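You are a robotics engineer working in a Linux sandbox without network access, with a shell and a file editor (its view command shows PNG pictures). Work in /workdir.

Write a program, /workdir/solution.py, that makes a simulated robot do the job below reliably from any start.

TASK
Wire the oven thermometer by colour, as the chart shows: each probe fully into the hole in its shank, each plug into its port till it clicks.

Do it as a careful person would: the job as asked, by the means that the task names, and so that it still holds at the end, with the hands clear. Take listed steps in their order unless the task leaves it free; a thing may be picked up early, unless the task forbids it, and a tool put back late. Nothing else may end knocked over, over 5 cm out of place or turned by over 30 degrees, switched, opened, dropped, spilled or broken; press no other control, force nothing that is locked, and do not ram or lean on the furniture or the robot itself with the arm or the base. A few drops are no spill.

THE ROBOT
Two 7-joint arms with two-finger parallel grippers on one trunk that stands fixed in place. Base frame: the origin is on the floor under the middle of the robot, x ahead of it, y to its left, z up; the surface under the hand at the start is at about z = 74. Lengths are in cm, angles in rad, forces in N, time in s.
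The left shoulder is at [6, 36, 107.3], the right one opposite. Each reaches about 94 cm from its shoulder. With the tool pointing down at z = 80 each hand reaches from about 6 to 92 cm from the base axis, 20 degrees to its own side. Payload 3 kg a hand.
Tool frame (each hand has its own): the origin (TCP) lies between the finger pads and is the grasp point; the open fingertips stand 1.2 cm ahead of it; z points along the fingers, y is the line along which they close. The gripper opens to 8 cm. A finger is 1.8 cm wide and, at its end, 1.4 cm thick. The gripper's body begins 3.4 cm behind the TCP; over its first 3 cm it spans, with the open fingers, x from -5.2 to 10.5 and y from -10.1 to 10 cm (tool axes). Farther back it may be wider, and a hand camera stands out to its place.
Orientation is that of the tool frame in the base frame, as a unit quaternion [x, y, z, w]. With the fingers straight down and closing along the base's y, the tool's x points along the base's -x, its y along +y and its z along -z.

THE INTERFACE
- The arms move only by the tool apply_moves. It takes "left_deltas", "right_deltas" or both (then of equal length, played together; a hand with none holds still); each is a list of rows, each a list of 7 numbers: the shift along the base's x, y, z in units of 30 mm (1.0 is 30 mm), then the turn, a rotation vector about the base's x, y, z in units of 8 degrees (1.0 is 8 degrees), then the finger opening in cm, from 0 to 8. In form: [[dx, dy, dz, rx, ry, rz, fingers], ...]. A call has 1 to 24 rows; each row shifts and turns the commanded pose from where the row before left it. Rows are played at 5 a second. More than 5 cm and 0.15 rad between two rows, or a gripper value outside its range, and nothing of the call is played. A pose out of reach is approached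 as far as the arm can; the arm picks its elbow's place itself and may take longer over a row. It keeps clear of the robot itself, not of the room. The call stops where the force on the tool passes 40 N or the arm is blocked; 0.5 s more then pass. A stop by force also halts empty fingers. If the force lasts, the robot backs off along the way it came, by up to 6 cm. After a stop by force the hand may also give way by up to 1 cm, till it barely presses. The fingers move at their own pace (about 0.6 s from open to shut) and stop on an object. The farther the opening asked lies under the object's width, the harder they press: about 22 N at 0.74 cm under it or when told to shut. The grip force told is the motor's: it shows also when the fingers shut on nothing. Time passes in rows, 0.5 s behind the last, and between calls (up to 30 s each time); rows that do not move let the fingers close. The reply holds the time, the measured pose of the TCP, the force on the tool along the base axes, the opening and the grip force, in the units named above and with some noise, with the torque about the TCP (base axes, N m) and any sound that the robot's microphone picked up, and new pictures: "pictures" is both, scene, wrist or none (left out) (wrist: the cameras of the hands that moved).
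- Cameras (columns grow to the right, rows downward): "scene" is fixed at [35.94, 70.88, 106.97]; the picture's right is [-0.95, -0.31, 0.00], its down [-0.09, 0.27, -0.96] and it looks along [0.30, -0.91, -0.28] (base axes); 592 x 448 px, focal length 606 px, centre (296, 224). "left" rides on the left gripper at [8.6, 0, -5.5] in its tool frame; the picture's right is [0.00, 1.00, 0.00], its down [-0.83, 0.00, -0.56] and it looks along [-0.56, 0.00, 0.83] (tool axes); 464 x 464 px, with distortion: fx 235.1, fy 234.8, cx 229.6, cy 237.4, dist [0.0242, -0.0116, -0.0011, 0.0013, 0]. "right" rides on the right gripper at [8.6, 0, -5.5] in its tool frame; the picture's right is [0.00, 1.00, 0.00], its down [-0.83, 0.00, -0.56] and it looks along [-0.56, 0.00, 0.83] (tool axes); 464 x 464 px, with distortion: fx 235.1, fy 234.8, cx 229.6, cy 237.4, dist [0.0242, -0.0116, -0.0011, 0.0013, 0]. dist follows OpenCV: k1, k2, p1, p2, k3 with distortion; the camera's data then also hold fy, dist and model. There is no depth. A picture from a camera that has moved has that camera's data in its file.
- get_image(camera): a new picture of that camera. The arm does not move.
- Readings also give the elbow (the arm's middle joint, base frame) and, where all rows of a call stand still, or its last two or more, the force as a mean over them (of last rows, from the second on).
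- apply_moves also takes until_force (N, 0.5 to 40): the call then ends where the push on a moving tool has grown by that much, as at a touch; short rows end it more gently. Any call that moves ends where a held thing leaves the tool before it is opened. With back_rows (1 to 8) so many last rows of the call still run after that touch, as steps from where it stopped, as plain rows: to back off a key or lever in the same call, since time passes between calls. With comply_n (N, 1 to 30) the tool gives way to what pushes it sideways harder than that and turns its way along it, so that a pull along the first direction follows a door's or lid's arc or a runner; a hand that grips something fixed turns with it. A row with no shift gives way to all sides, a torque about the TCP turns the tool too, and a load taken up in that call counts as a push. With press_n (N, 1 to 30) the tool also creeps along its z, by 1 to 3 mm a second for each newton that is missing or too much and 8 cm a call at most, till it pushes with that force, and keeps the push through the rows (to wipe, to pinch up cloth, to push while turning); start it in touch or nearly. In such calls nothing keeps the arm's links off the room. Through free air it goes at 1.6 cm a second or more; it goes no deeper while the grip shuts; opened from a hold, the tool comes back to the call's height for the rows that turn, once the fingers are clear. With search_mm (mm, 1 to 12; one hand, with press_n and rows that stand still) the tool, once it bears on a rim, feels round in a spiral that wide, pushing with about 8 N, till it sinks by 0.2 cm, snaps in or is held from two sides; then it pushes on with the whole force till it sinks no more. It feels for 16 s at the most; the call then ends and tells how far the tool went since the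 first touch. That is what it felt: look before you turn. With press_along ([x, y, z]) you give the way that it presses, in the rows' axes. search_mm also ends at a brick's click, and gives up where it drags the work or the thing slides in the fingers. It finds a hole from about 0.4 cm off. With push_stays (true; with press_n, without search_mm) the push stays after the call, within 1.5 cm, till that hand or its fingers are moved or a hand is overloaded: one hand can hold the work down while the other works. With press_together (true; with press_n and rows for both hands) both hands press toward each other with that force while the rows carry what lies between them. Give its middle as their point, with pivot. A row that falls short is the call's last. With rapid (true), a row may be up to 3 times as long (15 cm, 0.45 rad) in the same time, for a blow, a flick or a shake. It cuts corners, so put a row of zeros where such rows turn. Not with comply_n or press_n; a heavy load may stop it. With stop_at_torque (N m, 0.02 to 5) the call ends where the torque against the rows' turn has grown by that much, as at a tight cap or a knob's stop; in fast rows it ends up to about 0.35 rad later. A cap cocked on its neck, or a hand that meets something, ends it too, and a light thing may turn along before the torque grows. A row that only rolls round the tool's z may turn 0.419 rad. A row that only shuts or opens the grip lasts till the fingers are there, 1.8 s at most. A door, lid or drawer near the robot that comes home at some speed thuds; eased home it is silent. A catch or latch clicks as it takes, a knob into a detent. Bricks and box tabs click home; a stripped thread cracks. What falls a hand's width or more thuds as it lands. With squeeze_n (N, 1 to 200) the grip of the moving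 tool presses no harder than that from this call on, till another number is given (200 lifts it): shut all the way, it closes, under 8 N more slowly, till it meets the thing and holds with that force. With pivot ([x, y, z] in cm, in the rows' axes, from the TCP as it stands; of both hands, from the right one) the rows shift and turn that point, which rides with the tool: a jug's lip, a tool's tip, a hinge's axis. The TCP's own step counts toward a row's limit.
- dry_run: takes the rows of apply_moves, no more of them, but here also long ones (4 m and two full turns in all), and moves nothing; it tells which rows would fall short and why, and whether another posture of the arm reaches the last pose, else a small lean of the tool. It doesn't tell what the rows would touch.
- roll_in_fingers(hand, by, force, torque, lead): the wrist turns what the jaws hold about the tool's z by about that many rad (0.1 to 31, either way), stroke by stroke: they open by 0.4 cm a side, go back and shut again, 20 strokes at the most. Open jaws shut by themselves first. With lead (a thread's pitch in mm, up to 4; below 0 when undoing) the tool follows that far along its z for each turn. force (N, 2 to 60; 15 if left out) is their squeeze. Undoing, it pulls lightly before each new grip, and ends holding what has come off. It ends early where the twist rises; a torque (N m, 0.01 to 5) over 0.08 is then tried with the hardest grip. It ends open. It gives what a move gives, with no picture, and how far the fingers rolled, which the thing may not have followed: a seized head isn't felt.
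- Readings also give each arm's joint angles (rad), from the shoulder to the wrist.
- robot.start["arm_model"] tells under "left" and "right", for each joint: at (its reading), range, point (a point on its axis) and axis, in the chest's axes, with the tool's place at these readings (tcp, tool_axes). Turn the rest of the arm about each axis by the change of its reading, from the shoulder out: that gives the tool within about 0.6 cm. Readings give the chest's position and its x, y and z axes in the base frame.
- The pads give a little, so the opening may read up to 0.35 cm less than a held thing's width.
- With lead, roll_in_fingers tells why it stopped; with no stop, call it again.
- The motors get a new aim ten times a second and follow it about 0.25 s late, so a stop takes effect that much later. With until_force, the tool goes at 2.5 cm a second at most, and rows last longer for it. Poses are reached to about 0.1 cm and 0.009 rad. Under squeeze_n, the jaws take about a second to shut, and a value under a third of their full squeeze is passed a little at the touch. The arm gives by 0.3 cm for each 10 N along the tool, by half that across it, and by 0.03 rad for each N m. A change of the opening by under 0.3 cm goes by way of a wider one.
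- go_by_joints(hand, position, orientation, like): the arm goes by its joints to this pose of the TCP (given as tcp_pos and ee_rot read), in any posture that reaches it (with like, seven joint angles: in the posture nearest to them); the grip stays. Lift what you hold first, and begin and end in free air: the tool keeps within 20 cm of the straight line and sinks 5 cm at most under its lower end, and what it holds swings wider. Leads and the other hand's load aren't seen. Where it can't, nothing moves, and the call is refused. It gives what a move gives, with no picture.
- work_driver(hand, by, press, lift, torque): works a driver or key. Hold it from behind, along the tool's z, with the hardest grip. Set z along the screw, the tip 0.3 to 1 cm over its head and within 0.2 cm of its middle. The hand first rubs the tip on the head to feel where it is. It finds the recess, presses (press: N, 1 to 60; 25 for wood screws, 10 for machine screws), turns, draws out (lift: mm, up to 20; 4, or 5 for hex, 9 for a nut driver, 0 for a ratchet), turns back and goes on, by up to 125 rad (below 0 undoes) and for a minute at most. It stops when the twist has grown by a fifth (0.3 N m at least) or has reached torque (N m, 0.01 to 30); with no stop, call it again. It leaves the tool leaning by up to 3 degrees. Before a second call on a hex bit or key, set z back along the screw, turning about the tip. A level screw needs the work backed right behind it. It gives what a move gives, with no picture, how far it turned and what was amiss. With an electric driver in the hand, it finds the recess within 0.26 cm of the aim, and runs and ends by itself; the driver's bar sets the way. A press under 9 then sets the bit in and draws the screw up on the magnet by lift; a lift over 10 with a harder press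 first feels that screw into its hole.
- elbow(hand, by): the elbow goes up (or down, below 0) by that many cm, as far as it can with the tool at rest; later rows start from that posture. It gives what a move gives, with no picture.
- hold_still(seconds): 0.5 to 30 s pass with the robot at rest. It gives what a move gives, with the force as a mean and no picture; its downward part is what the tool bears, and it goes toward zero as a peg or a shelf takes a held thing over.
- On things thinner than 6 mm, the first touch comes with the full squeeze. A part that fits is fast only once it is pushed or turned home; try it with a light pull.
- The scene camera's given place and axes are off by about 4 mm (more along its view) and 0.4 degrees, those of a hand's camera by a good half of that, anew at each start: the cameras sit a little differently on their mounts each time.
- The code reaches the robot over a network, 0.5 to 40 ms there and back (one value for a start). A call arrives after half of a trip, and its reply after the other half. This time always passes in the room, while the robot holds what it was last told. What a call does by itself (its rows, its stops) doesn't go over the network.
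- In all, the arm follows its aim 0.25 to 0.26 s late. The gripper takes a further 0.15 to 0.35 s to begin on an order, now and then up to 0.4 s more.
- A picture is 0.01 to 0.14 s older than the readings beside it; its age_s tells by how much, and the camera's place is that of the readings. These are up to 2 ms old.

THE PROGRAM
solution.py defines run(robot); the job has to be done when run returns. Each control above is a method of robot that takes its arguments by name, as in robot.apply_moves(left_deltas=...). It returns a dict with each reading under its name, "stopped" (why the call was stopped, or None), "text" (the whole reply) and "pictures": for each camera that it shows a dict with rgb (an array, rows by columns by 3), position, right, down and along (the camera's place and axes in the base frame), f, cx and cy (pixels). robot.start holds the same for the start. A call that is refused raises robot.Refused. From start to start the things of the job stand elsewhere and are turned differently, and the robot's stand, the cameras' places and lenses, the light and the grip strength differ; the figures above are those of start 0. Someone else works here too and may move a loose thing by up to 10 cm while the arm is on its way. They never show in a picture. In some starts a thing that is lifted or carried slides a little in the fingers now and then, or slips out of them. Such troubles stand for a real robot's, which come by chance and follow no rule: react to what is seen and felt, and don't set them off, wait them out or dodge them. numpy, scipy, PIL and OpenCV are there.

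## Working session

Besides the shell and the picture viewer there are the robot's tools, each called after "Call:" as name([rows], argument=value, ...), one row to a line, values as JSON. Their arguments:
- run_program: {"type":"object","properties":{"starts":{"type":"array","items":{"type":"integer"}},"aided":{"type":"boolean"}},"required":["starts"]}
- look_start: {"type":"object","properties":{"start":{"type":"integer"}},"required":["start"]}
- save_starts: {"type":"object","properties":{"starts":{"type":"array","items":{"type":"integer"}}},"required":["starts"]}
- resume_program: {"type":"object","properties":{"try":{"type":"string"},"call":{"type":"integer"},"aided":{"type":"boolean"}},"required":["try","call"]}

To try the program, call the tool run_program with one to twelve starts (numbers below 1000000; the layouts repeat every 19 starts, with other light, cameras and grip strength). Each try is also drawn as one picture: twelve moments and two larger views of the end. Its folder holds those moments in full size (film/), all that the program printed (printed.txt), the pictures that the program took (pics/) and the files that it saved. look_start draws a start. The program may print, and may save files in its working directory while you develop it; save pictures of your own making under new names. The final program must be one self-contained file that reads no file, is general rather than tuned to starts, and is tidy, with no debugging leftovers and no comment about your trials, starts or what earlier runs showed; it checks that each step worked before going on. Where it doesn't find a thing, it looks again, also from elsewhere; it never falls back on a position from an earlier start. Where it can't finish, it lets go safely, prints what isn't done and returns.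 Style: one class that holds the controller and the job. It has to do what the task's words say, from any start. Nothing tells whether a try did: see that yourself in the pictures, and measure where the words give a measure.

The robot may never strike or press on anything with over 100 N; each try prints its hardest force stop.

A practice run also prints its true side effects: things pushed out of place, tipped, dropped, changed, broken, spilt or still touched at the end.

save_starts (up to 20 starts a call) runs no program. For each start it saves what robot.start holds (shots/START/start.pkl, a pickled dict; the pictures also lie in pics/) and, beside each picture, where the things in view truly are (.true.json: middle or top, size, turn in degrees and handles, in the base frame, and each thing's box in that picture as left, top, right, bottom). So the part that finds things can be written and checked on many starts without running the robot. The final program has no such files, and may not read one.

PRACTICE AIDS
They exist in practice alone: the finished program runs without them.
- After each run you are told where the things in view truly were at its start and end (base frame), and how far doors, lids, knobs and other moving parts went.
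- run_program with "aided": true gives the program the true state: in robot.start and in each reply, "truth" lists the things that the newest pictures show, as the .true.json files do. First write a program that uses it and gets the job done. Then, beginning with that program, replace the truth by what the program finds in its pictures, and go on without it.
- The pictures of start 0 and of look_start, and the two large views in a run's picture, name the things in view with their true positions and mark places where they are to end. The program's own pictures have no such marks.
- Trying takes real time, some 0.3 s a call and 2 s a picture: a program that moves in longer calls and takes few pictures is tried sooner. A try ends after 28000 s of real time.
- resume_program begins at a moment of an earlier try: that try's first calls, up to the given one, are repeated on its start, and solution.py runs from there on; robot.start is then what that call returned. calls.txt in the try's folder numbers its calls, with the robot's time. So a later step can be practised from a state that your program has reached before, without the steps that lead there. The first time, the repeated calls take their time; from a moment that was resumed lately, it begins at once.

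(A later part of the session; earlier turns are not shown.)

View /workdir/view/a.png

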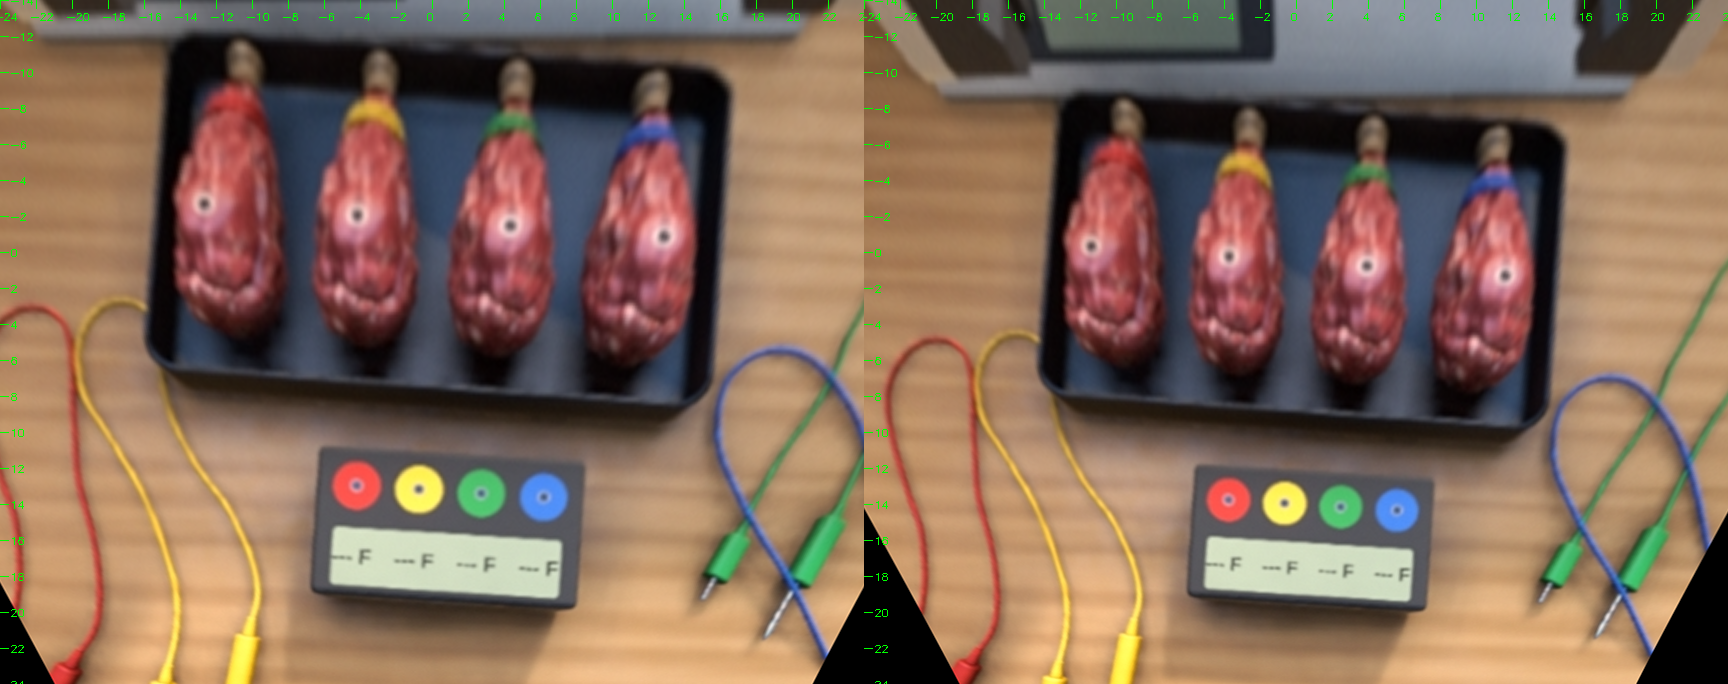

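```bash
cd /workdir && ls -la . tools runs view | head -100 && cat tools/base.py tools/geo.py tools/kin.py tools/montage.py
```

```text
.:
total 44
drwxr-xr-x  8 agent agent 4096 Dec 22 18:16 .
drwxr-xr-x 22 root  root  4096 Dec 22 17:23 ..
drwxr-xr-x  2 agent agent 4096 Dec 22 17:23 pics
drwxr-xr-x  6 agent agent 4096 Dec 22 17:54 runs
drwxr-xr-x 21 agent agent 4096 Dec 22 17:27 shots
-rw-r--r--  1 agent agent 5471 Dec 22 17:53 solution.py
drwxr-xr-x  3 agent agent 4096 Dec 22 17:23 start0
drwxr-xr-x  2 agent agent 4096 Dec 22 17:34 tools
drwxr-xr-x  2 agent agent 4096 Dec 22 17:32 view

runs:
total 24
drwxr-xr-x 6 agent agent 4096 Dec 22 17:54 .
drwxr-xr-x 8 agent agent 4096 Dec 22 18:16 ..
drwxr-xr-x 4 agent agent 4096 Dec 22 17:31 002_start0
drwxr-xr-x 4 agent agent 4096 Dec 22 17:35 003_start0
drwxr-xr-x 4 agent agent 4096 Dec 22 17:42 004_start0
drwxr-xr-x 4 agent agent 4096 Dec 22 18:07 005_start0

tools:
total 24
drwxr-xr-x 2 agent agent 4096 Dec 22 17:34 .
drwxr-xr-x 8 agent agent 4096 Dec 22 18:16 ..
-rw-r--r-- 1 agent agent 2939 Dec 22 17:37 base.py
-rw-r--r-- 1 agent agent 1373 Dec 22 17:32 geo.py
-rw-r--r-- 1 agent agent 1340 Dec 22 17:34 kin.py
-rw-r--r-- 1 agent agent  766 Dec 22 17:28 montage.py

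view:
total 18624
drwxr-xr-x 2 agent agent    4096 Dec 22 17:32 .
drwxr-xr-x 8 agent agent    4096 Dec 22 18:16 ..
-rw-r--r-- 1 agent agent 1374956 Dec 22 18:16 a.png
-rw-r--r-- 1 agent agent 3519013 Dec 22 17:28 m0.png
-rw-r--r-- 1 agent agent 3550890 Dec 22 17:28 m1.png
-rw-r--r-- 1 agent agent 4207207 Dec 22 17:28 m2.png
-rw-r--r-- 1 agent agent 4910777 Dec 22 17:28 ms.png
-rw-r--r-- 1 agent agent 1488515 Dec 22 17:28 s0.png
import numpy as np, pickle, time
from scipy.spatial.transform import Rotation as Rot
np.set_printoptions(precision=2, suppress=True, linewidth=200)
def unit(v):
    v=np.asarray(v,float); return v/np.linalg.norm(v)
def frame(z,x):
    z=unit(z); x=np.asarray(x,float); x=unit(x-z*(x@z)); return np.column_stack([x,np.cross(z,x),z])
CAM=np.array([8.6,0,-5.5]); CAMAX=np.array([[0,1,0],[-.8278,0,-.561],[-.561,0,.8278]]).T
def look_pose(eye,target,up):
    along=unit(np.array(target,float)-eye); d=-np.array(up,float); d=unit(d-along*(d@along))
    C=np.column_stack([np.cross(d,along),d,along]); R=C@CAMAX.T
    R=Rot.from_matrix(R).as_matrix()
    return np.array(eye)-R@CAM,R
class B:
    def __init__(s,robot):
        s.r=robot; s.last=robot.start; s.grip={h:robot.start[h+'_grip_width'] for h in('left','right')}
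        s.grip={h:min(8,max(0,g)) for h,g in s.grip.items()}
        s.log=[]; s.truth={}; s.take(robot.start)
    def take(s,rep):
        if 'left_tcp_pos' in rep: s.last=rep
        for t in rep.get('truth',[]) or []: s.truth[t['name']]=t
        return rep
    def pose(s,h):
        return np.array(s.last[h+'_tcp_pos']),Rot.from_quat(s.last[h+'_ee_rot']).as_matrix()
    def rows(s,p0,R0,p,R,g,step=3.0,astep=0.12):
        dp=np.array(p)-p0; rv=Rot.from_matrix(R@R0.T).as_rotvec()
        n=int(max(1,np.ceil(np.linalg.norm(dp)/step),np.ceil(np.linalg.norm(rv)/astep)))
        return [list(dp/n/3)+list(rv/n/np.radians(8))+[g]]*n
    def go(s,h,p,R=None,g=None,step=3.0,astep=0.12,quiet=False,**kw):
        p0,R0=s.pose(h)
        if R is None: R=R0
        if g is not None: s.grip[h]=g
        rows=[[float(v) for v in r] for r in s.rows(p0,R0,p,R,s.grip[h],step,astep)]
        for i in range(0,len(rows),24):
            rep=s.take(s.r.apply_moves(**{h+'_deltas':rows[i:i+24]},**kw))
            if rep['stopped']: break
        p1,R1=s.pose(h)
        if not quiet: print(f"go {h} t={rep['time']} to {np.array(p)} err {p1-p} rot {np.degrees(Rot.from_matrix(R1@R.T).as_rotvec())} F {rep[h+'_contact_force']} w {rep[h+'_grip_width']} ff {rep[h+'_finger_force']} q {rep[h+'_joint angles']} stop {rep['stopped']}")
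        return rep
    def shot(s,cam,tag=''):
        rep=s.r.get_image(camera=cam); s.take(rep)
        s.log.append(dict(tag=tag,cam=cam,pic=rep['pictures'][cam],read={k:v for k,v in s.last.items() if k not in('pictures','text','truth')},truth=rep.get('truth')))
        return rep
    def save(s):
        pickle.dump(s.log,open('log.pkl','wb'))
def tool(yaw,tilt):
    a=np.radians(yaw); t=np.radians(tilt); f=np.array([np.cos(a),np.sin(a),0]); up=np.array([0,0,1.])
    return frame(f*np.sin(t)-up*np.cos(t),-f*np.cos(t)-up*np.sin(t))
def brief(rep,h):
    return [l for l in rep['text'].split('\n') if not l.startswith(('left_','right_','chest','time','left j','right j'))],rep[h+'_tcp_pos'],rep[h+'_contact_force'],rep[h+'_torque'],rep[h+'_grip_width'],rep[h+'_finger_force'],rep['time']
import numpy as np, cv2, pickle
from scipy.spatial.transform import Rotation as Rot
np.set_printoptions(precision=2, suppress=True, linewidth=200)
def project(pic,P):
    P=np.asarray(P,float); d=P-pic['position']
    z=d@pic['along']; x=d@pic['right']/z; y=d@pic['down']/z
    k=pic.get('dist',np.zeros(5)); r2=x*x+y*y; s=1+k[0]*r2+k[1]*r2*r2+k[4]*r2**3
    xd=x*s+2*k[2]*x*y+k[3]*(r2+2*x*x); yd=y*s+k[2]*(r2+2*y*y)+2*k[3]*x*y
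    return np.stack([pic['cx']+pic['f']*xd,pic['cy']+pic.get('fy',pic['f'])*yd],-1)
def plane_view(pic,o,ex,ey,xr,yr,s,grid=1):
    xs=np.arange(xr[0],xr[1],1/s); ys=np.arange(yr[0],yr[1],1/s)
    P=np.array(o)+xs[None,:,None]*np.array(ex)+ys[:,None,None]*np.array(ey)
    uv=project(pic,P).astype(np.float32)
    im=cv2.remap(pic['rgb'][...,::-1].copy(),uv[...,0],uv[...,1],cv2.INTER_CUBIC)
    if grid:
        ov=im.copy()
        for x in range(int(np.ceil(xr[0])),int(xr[1])+1):
            cv2.line(ov,(int((x-xr[0])*s),0),(int((x-xr[0])*s),im.shape[0]),(0,255,0) if x else (0,0,255),1); cv2.putText(im,str(x),(int((x-xr[0])*s)+2,12),0,.4,(0,0,255),1)
        for y in range(int(np.ceil(yr[0])),int(yr[1])+1):
            cv2.line(ov,(0,int((y-yr[0])*s)),(im.shape[1],int((y-yr[0])*s)),(0,255,0) if y else (0,0,255),1); cv2.putText(im,str(y),(2,int((y-yr[0])*s)-2),0,.4,(0,0,255),1)
        im=cv2.addWeighted(im,.7,ov,.3,0)
    return im
import numpy as np
from scipy.spatial.transform import Rotation as Rot
def rodr(a,t):
    K=np.array([[0,-a[2],a[1]],[a[2],0,-a[0]],[-a[1],a[0],0]]); return np.eye(3)+np.sin(t)*K+(1-np.cos(t))*K@K
class Arm:
    def __init__(s,start,h):
        m=start['arm_model'][h]; s.at=np.array(m['at']); s.rng=np.array(m['range'])
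        C=np.array(start['chest axes']).T; c=np.array(start['chest position'])
        s.pt=np.array(m['point'])@C.T+c; s.ax=np.array(m['axis'])@C.T; s.ax/=np.linalg.norm(s.ax,axis=1)[:,None]
        s.tcp=C@np.array(m['tcp'])+c; s.R0=Rot.from_matrix(C@np.array(m['tool_axes']).T).as_matrix()
    def fk(s,q):
        R=np.eye(3); t=np.zeros(3); P=[];A=[]
        for i in range(7):
            P.append(R@s.pt[i]+t); A.append(R@s.ax[i])
            Ri=rodr(s.ax[i],q[i]-s.at[i]); t=t+R@(s.pt[i]-Ri@s.pt[i]); R=R@Ri
        return R@s.tcp+t,R@s.R0,np.array(P),np.array(A)
    def ik(s,p,R,q,it=60):
        q=np.array(q,float)
        for _ in range(it):
            p1,R1,P,A=s.fk(q); e=np.r_[(p-p1)/30,Rot.from_matrix(R@R1.T).as_rotvec()]
            if np.linalg.norm(e)<1e-3: return q,True
            J=np.vstack([np.cross(A,p1-P).T/30,A.T])
            dq=J.T@np.linalg.solve(J@J.T+2e-3*np.eye(6),e); dq*=min(1,.4/np.abs(dq).max())
            q=np.clip(q+dq,s.rng[:,0]+.03,s.rng[:,1]-.03)
        return q,False
import sys, cv2, numpy as np
def montage(paths, out, cols, scale=1.0, crop=None, labels=None):
    ims=[]
    for i,p in enumerate(paths):
        im=cv2.imread(p) if isinstance(p,str) else p
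        if crop: im=im[crop[1]:crop[3],crop[0]:crop[2]]
        im=cv2.resize(im,None,fx=scale,fy=scale,interpolation=cv2.INTER_CUBIC if scale>1 else cv2.INTER_AREA)
        if labels: cv2.putText(im,str(labels[i]),(4,16),cv2.FONT_HERSHEY_SIMPLEX,0.55,(255,255,255),2)
        ims.append(im)
    h=max(i.shape[0] for i in ims); w=max(i.shape[1] for i in ims)
    rows=(len(ims)+cols-1)//cols
    M=np.zeros((rows*h,cols*w,3),np.uint8)
    for i,im in enumerate(ims):
        M[(i//cols)*h:(i//cols)*h+im.shape[0],(i%cols)*w:(i%cols)*w+im.shape[1]]=im
    cv2.imwrite(out,M)
```

```bash
cd /workdir && cat solution.py; cat /tmp/ba.py; cat /tmp/ba2.py
```

```text
import numpy as np, pickle, time
from scipy.spatial.transform import Rotation as Rot
np.set_printoptions(precision=2, suppress=True, linewidth=200)
def unit(v):
    v=np.asarray(v,float); return v/np.linalg.norm(v)
def frame(z,x):
    z=unit(z); x=np.asarray(x,float); x=unit(x-z*(x@z)); return np.column_stack([x,np.cross(z,x),z])
CAM=np.array([8.6,0,-5.5]); CAMAX=np.array([[0,1,0],[-.8278,0,-.561],[-.561,0,.8278]]).T
def look_pose(eye,target,up):
    along=unit(np.array(target,float)-eye); d=-np.array(up,float); d=unit(d-along*(d@along))
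    C=np.column_stack([np.cross(d,along),d,along]); R=C@CAMAX.T
    R=Rot.from_matrix(R).as_matrix()
    return np.array(eye)-R@CAM,R
class B:
    def __init__(s,robot):
        s.r=robot; s.last=robot.start; s.grip={h:robot.start[h+'_grip_width'] for h in('left','right')}
        s.grip={h:min(8,max(0,g)) for h,g in s.grip.items()}
        s.log=[]; s.truth={}; s.take(robot.start)
    def take(s,rep):
        if 'left_tcp_pos' in rep: s.last=rep
        for t in rep.get('truth',[]) or []: s.truth[t['name']]=t
        return rep
    def pose(s,h):
        return np.array(s.last[h+'_tcp_pos']),Rot.from_quat(s.last[h+'_ee_rot']).as_matrix()
    def rows(s,p0,R0,p,R,g,step=3.0,astep=0.12):
        dp=np.array(p)-p0; rv=Rot.from_matrix(R@R0.T).as_rotvec()
        n=int(max(1,np.ceil(np.linalg.norm(dp)/step),np.ceil(np.linalg.norm(rv)/astep)))
        return [list(dp/n/3)+list(rv/n/np.radians(8))+[g]]*n
    def go(s,h,p,R=None,g=None,step=3.0,astep=0.12,quiet=False,**kw):
        p0,R0=s.pose(h)
        if R is None: R=R0
        if g is not None: s.grip[h]=g
        rows=[[float(v) for v in r] for r in s.rows(p0,R0,p,R,s.grip[h],step,astep)]
        for i in range(0,len(rows),24):
            rep=s.take(s.r.apply_moves(**{h+'_deltas':rows[i:i+24]},**kw))
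            if rep['stopped']: break
        p1,R1=s.pose(h)
        if not quiet: print(f"go {h} t={rep['time']} to {np.array(p)} err {p1-p} rot {np.degrees(Rot.from_matrix(R1@R.T).as_rotvec())} F {rep[h+'_contact_force']} w {rep[h+'_grip_width']} ff {rep[h+'_finger_force']} q {rep[h+'_joint angles']} stop {rep['stopped']}")
        return rep
    def shot(s,cam,tag=''):
        rep=s.r.get_image(camera=cam); s.take(rep)
        s.log.append(dict(tag=tag,cam=cam,pic=rep['pictures'][cam],read={k:v for k,v in s.last.items() if k not in('pictures','text','truth')},truth=rep.get('truth')))
        return rep
    def save(s):
        pickle.dump(s.log,open('log.pkl','wb'))
def tool(yaw,tilt):
    a=np.radians(yaw); t=np.radians(tilt); f=np.array([np.cos(a),np.sin(a),0]); up=np.array([0,0,1.])
    return frame(f*np.sin(t)-up*np.cos(t),-f*np.cos(t)-up*np.sin(t))
def brief(rep,h):
    return [l for l in rep['text'].split('\n') if not l.startswith(('left_','right_','chest','time','left j','right j'))],rep[h+'_tcp_pos'],rep[h+'_contact_force'],rep[h+'_torque'],rep[h+'_grip_width'],rep[h+'_finger_force'],rep['time']
class B2(B):
    def __init__(s,robot):
        s.r=robot; s.log=[]; s.truth={}; s.take(robot.hold_still(seconds=.5)); s.grip=dict(left=8,right=8); s.cmd={h:B.pose(s,h) for h in('left','right')}
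    def pose(s,h): return s.cmd[h]
    def go(s,h,p,R=None,g=None,step=3.0,astep=0.12,quiet=True,**kw):
        rep=B.go(s,h,p,R,g,step,astep,True,**kw); m=B.pose(s,h)
        s.cmd[h]=m if rep['stopped'] else (np.array(p,float),R)
        if not quiet or rep['stopped']: print(h,'err',m[0]-p,np.degrees(Rot.from_matrix(m[1]@R.T).as_rotvec()),'F',rep[h+'_contact_force'],'w',rep[h+'_grip_width'],'q',np.array(rep[h+'_joint angles']),(rep['stopped'] or '')[:70])
        return rep
def run(robot):
    b=B2(robot); D=tool(0,0)
    try:
        ports=dict(blue=(59.63,-10.31),green=(59.82,-7.21),yellow=(60.0,-4.12),red=(60.19,-1.03))
        for col,h,sg,off in(('yellow','left',1,0),('red','left',1,.1),('green','right',-1,.15),('blue','right',-1,.2)):
            b.shot(h); t=b.truth[col+' plug']; yaw=(t['yaw']-90+90)%180-90; a=np.radians(yaw); cd=np.array([np.cos(a),np.sin(a),0]); print(col,t['centre'],t['yaw'])
            p=np.array(t['centre'])+.8*cd; p[2]=75.52; R=tool(yaw,-45)
            b.go(h,p+[0,0,6],R,g=3); b.go(h,p+[0,0,1],R,step=1.5); b.go(h,p,R,step=.3,quiet=False)
            rep=b.go(h,p,R,g=0,quiet=False); b.shot(h,'grasp')
            b.go(h,p+[0,0,5],R,step=1)
            tip=3.3*np.array([.7071,0,.7071])-.88*np.array([.7071,0,-.7071])
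            R2=tool(-sg*68,45); H=np.array([*ports[col],77.2])+[off,0,0]; q=H-R2@tip
            mid=np.array([54,H[1]+sg*12,86]); b.go(h,mid,tool(-sg*60,0),step=2); b.go(h,mid,R2,step=2)
            b.go(h,q+[0,0,3],R2,step=2,quiet=False); b.go(h,q+[0,0,.4],R2,step=1,quiet=False); b.shot(h,'hover')
            rep=b.go(h,q+[0,0,-1.5],R2,step=.1,until_force=3); print(q,brief(rep,h)[1:],[l for l in rep['text'].split('\n') if 'heard' in l])
            rep=b.take(robot.apply_moves(**{h+'_deltas':[[0,0,0,0,0,0,0]]*5},press_n=14,search_mm=4,press_along=[0,0,-1])); print(brief(rep,h))
            b.cmd[h]=B.pose(b,h); b.shot(h,'in')
            p1,R1=b.pose(h); b.go(h,p1,R1,g=2.2); b.go(h,p1-6*R1[:,2],R1,step=1.5); b.shot(h,'after')
            b.go(h,[52,H[1]+sg*8,94],D,g=8); b.shot(h,'top'); b.shot('scene','scene')
            b.go(h,[48,sg*22,98],D)
        for i in range(8):
            rep=b.take(robot.hold_still(seconds=.5)); m=B.pose(b,'left'); print(m[0]-b.cmd['left'][0],np.degrees(Rot.from_matrix(m[1]@D.T).as_rotvec()))
    finally:
        b.save()
import sys; sys.path.insert(0,'tools')
from geo import *
from scipy.optimize import least_squares
from scipy.ndimage import map_coordinates
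L=pickle.load(open(sys.argv[1],'rb'))
a=np.radians(-4); ex=np.array([np.cos(a),np.sin(a),0]); ey=np.array([-ex[1],ex[0],0])
ports=np.array([np.array([58.2,-5.6,77.2])+2*ex+(3*k-4.5)*ey for k in range(4)])
holes=np.array([[73.5,-15.2,79.9],[74,-8.4,79.9],[74.5,-1.6,79.9],[75,5.1,79.9]])-3.1*ex
def samp(pic,P):
    uv=project(pic,P).astype(np.float32); sh=uv.shape[:-1]
    return np.stack([map_coordinates(pic['rgb'][...,c].astype(float),[uv[...,1],uv[...,0]],order=1) for c in range(3)],-1)
def disc(pic,c):
    th=np.linspace(0,2*np.pi,72,endpoint=False); N=np.stack([np.cos(th),np.sin(th),0*th],1); r=1.15; c=c.copy()
    for half in(.5,.33,.33):
        t=np.linspace(-half,half,41); S=samp(pic,c+N[:,None]*(r+t)[None,:,None])
        i=S[:,:4].mean(1); o=S[:,-4:].mean(1); al=np.einsum('ntc,nc->nt',S-o[:,None],i-o)/((i-o)**2).sum(1)[:,None]
        d=-half+al.mean(1)*2*half
        A=np.c_[N[:,:2],np.ones(72)]; w=np.ones(72)
        for _ in range(5):
            x=np.linalg.lstsq(A*w[:,None],d*w,rcond=None)[0]; e=d-A@x; w=1/np.sqrt(1+(e/.03)**2)
        c[:2]+=x[:2]; r+=x[2]
    return c,r,np.median(abs(e))
def hole(pic,c,span):
    s=25; g=np.arange(-span*s,span*s+1)/s; P=c+np.stack([*np.meshgrid(g,g),np.zeros((len(g),len(g)))],-1)
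    S=samp(pic,P); f=S[...,1].astype(np.float32)
    k=np.arange(-15,16)/s; r=np.hypot(*np.meshgrid(k,k)); T=np.where(r<.28,0,np.where(r<.43,1,.3)).astype(np.float32); T=cv2.GaussianBlur(T,(0,0),1.5)
    m=cv2.matchTemplate(f,T,cv2.TM_CCOEFF_NORMED); y,x=np.unravel_index(m[1:-1,1:-1].argmax(),m[1:-1,1:-1].shape); y+=1;x+=1
    dx=.5*(m[y,x-1]-m[y,x+1])/(m[y,x-1]-2*m[y,x]+m[y,x+1]); dy=.5*(m[y-1,x]-m[y+1,x])/(m[y-1,x]-2*m[y,x]+m[y+1,x])
    return c+[g[x+15]+dx/s,g[y+15]+dy/s,0],m[y,x]
def corr(pic,x):
    C=np.column_stack([pic['right'],pic['down'],pic['along']]); C=Rot.from_matrix(C).as_matrix(); C2=C@Rot.from_rotvec(x[3:]).as_matrix()
    return dict(pic,position=pic['position']+C@x[:3],right=C2[:,0],down=C2[:,1],along=C2[:,2])
X={'left':np.zeros(6),'right':np.zeros(6)}; pts=np.vstack([ports,holes])
for it in range(3):
    obs=[]
    for j,e in enumerate(L):
        pic=corr(e['pic'],X[e['cam']])
        for k in range(8):
            if k<4: c,r,q=disc(pic,pts[k]); ok=q<.03
            else:
                c,q=hole(pic,pts[k],1.4 if it==0 else 1.0); ok=q>.6 and (pic['position']-c)[2]/np.linalg.norm(pic['position']-c)>.55
            if it==2 and j<1: print(j,k,c,round(r,3),round(q,3))
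            if ok: obs.append((j,k,project(pic,c)))
    def res(v):
        P=v[12:].reshape(-1,3); pics=[corr(e['pic'],v[:6] if e['cam']=='left' else v[6:12]) for e in L]
        return np.concatenate([project(pics[j],P[k])-uv for j,k,uv in obs]+[v[:12]/np.tile([.2]*3+[.005]*3,2)*.2])
    r=least_squares(res,np.r_[X['left'],X['right'],pts.ravel()],loss='soft_l1',f_scale=.3); v=r.x
    X={'left':v[:6],'right':v[6:12]}; pts=v[12:].reshape(-1,3)
    e=res(v)[:-12].reshape(-1,2); print(len(obs),'rms',np.sqrt((e**2).mean()),'med',np.median(abs(e)))
np.set_printoptions(precision=3)
print({h:(x[:3],np.degrees(x[3:])) for h,x in X.items()}); print(pts)
for j in range(len(L)): print(j,np.round(np.mean([e[i] for i,o in enumerate(obs) if o[0]==j],0),2),np.round(np.std([e[i] for i,o in enumerate(obs) if o[0]==j],0),2),[o[1] for o in obs if o[0]==j])
import sys; sys.path.insert(0,'tools')
from geo import *
from scipy.optimize import least_squares
from scipy.ndimage import map_coordinates
L=pickle.load(open(sys.argv[1],'rb'))
a=np.radians(-4); ex=np.array([np.cos(a),np.sin(a),0]); ey=np.array([-ex[1],ex[0],0])
ports=np.array([np.array([58.2,-5.6,77.2])+2*ex+(3*k-4.5)*ey for k in range(4)])
holes=np.array([[73.5,-15.2,79.9],[74,-8.4,79.9],[74.5,-1.6,79.9],[75,5.1,79.9]])-3.1*ex
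def samp(pic,P):
    uv=project(pic,P).astype(np.float32); sh=uv.shape[:-1]
    return np.stack([map_coordinates(pic['rgb'][...,c].astype(float),[uv[...,1],uv[...,0]],order=1) for c in range(3)],-1)
def disc(pic,c):
    th=np.linspace(0,2*np.pi,72,endpoint=False); N=np.stack([np.cos(th),np.sin(th),0*th],1); r=1.15; c=c.copy()
    for half in(.5,.33,.33):
        t=np.linspace(-half,half,41); S=samp(pic,c+N[:,None]*(r+t)[None,:,None])
        i=S[:,:4].mean(1); o=S[:,-4:].mean(1); al=np.einsum('ntc,nc->nt',S-o[:,None],i-o)/((i-o)**2).sum(1)[:,None]
        d=-half+al.mean(1)*2*half
        A=np.c_[N[:,:2],np.ones(72)]; w=np.ones(72)
        for _ in range(5):
            x=np.linalg.lstsq(A*w[:,None],d*w,rcond=None)[0]; e=d-A@x; w=1/np.sqrt(1+(e/.03)**2)
        c[:2]+=x[:2]; r+=x[2]
    return c,r,np.median(abs(e))
def hole(pic,c,span):
    s=25; g=np.arange(-span*s,span*s+1)/s; P=c+np.stack([*np.meshgrid(g,g),np.zeros((len(g),len(g)))],-1)
    S=samp(pic,P); f=S[...,1].astype(np.float32)
    k=np.arange(-15,16)/s; r=np.hypot(*np.meshgrid(k,k)); T=np.where(r<.28,0,np.where(r<.43,1,.3)).astype(np.float32); T=cv2.GaussianBlur(T,(0,0),1.5)
    m=cv2.matchTemplate(f,T,cv2.TM_CCOEFF_NORMED); y,x=np.unravel_index(m[1:-1,1:-1].argmax(),m[1:-1,1:-1].shape); y+=1;x+=1
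    dx=.5*(m[y,x-1]-m[y,x+1])/(m[y,x-1]-2*m[y,x]+m[y,x+1]); dy=.5*(m[y-1,x]-m[y+1,x])/(m[y-1,x]-2*m[y,x]+m[y+1,x])
    return c+[g[x+15]+dx/s,g[y+15]+dy/s,0],m[y,x]
def corr(pic,x):
    C=np.column_stack([pic['right'],pic['down'],pic['along']]); C=Rot.from_matrix(C).as_matrix(); C2=C@Rot.from_rotvec(x[3:]).as_matrix()
    return dict(pic,position=pic['position']+C@x[:3],right=C2[:,0],down=C2[:,1],along=C2[:,2])
X={'left':np.zeros(6),'right':np.zeros(6)}; pts=np.vstack([ports,holes])
for it in range(3):
    obs=[]
    for j,e in enumerate(L):
        pic=corr(e['pic'],X[e['cam']])
        for k in range(8):
            if k<4: c,r,q=disc(pic,pts[k]); ok=q<.03
            else:
                c,q=hole(pic,pts[k],1.4 if it==0 else 1.0); ok=q>.6 and (pic['position']-c)[2]/np.linalg.norm(pic['position']-c)>.55
            if it==2 and j<1: print(j,k,c,round(r,3),round(q,3))
            if ok: obs.append((j,k,project(pic,c)))
    def res(v):
        P=v[12:].reshape(-1,3); pics=[corr(e['pic'],v[:6] if e['cam']=='left' else v[6:12]) for e in L]
        return np.concatenate([project(pics[j],P[k])-uv for j,k,uv in obs]+[v[:12]/np.tile([.2]*3+[.005]*3,2)*.2])
    r=least_squares(res,np.r_[X['left'],X['right'],pts.ravel()],loss='soft_l1',f_scale=.3); v=r.x
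    X={'left':v[:6],'right':v[6:12]}; pts=v[12:].reshape(-1,3)
    e=res(v)[:-12].reshape(-1,2); print(len(obs),'rms',np.sqrt((e**2).mean()),'med',np.median(abs(e)))
np.set_printoptions(precision=3)
def cam_from(e,x,mode):
    pic=e['pic']; C=Rot.from_matrix(np.column_stack([pic['right'],pic['down'],pic['along']])).as_matrix(); pos=pic['position']
    if 'T' in mode:
        h=e['cam']; R=Rot.from_quat(e['read'][h+'_ee_rot']).as_matrix(); pos=np.array(e['read'][h+'_tcp_pos'])+R@[8.6,0,-5.5]
    C2=C@Rot.from_rotvec(x[3:6]).as_matrix(); pos=pos+C@x[:3]
    if 'p' in mode: pos=pos+x[6:9]
    if 'r' in mode: C2=Rot.from_rotvec(x[9:12]).as_matrix()@C2
    out=dict(pic,position=pos,right=C2[:,0],down=C2[:,1],along=C2[:,2])
    if 'f' in mode: out['f']=pic['f']*(1+x[12]); out['fy']=pic['fy']*(1+x[12])
    return out
for mode in ('','p','r','pr','prf','Tp','Tpr'):
    def res(v):
        P=v[26:].reshape(-1,3); pics=[cam_from(e,v[:13] if e['cam']=='left' else v[13:26],mode) for e in L]
        return np.concatenate([project(pics[j],P[k])-uv for j,k,uv in obs]+[v[:26]/np.tile([.2]*3+[.005]*3+[.2]*3+[.005]*3+[.01],2)*.1])
    r=least_squares(res,np.r_[np.zeros(26),pts.ravel()],loss='soft_l1',f_scale=.3); v=r.x; e=res(v)[:-26].reshape(-1,2); P=v[26:].reshape(-1,3)
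    print(mode,'rms',np.sqrt((e**2).mean()).round(3),'span',np.linalg.norm(P[0]-P[3]).round(3),np.linalg.norm(P[4]-P[7]).round(3),'z',P[[0,3,4,7],2],P[7,:2])
    for x in (v[:13],v[13:26]): print('    ',x[:3],np.degrees(x[3:6]),x[6:9],np.degrees(x[9:12]),x[12].round(4))
```

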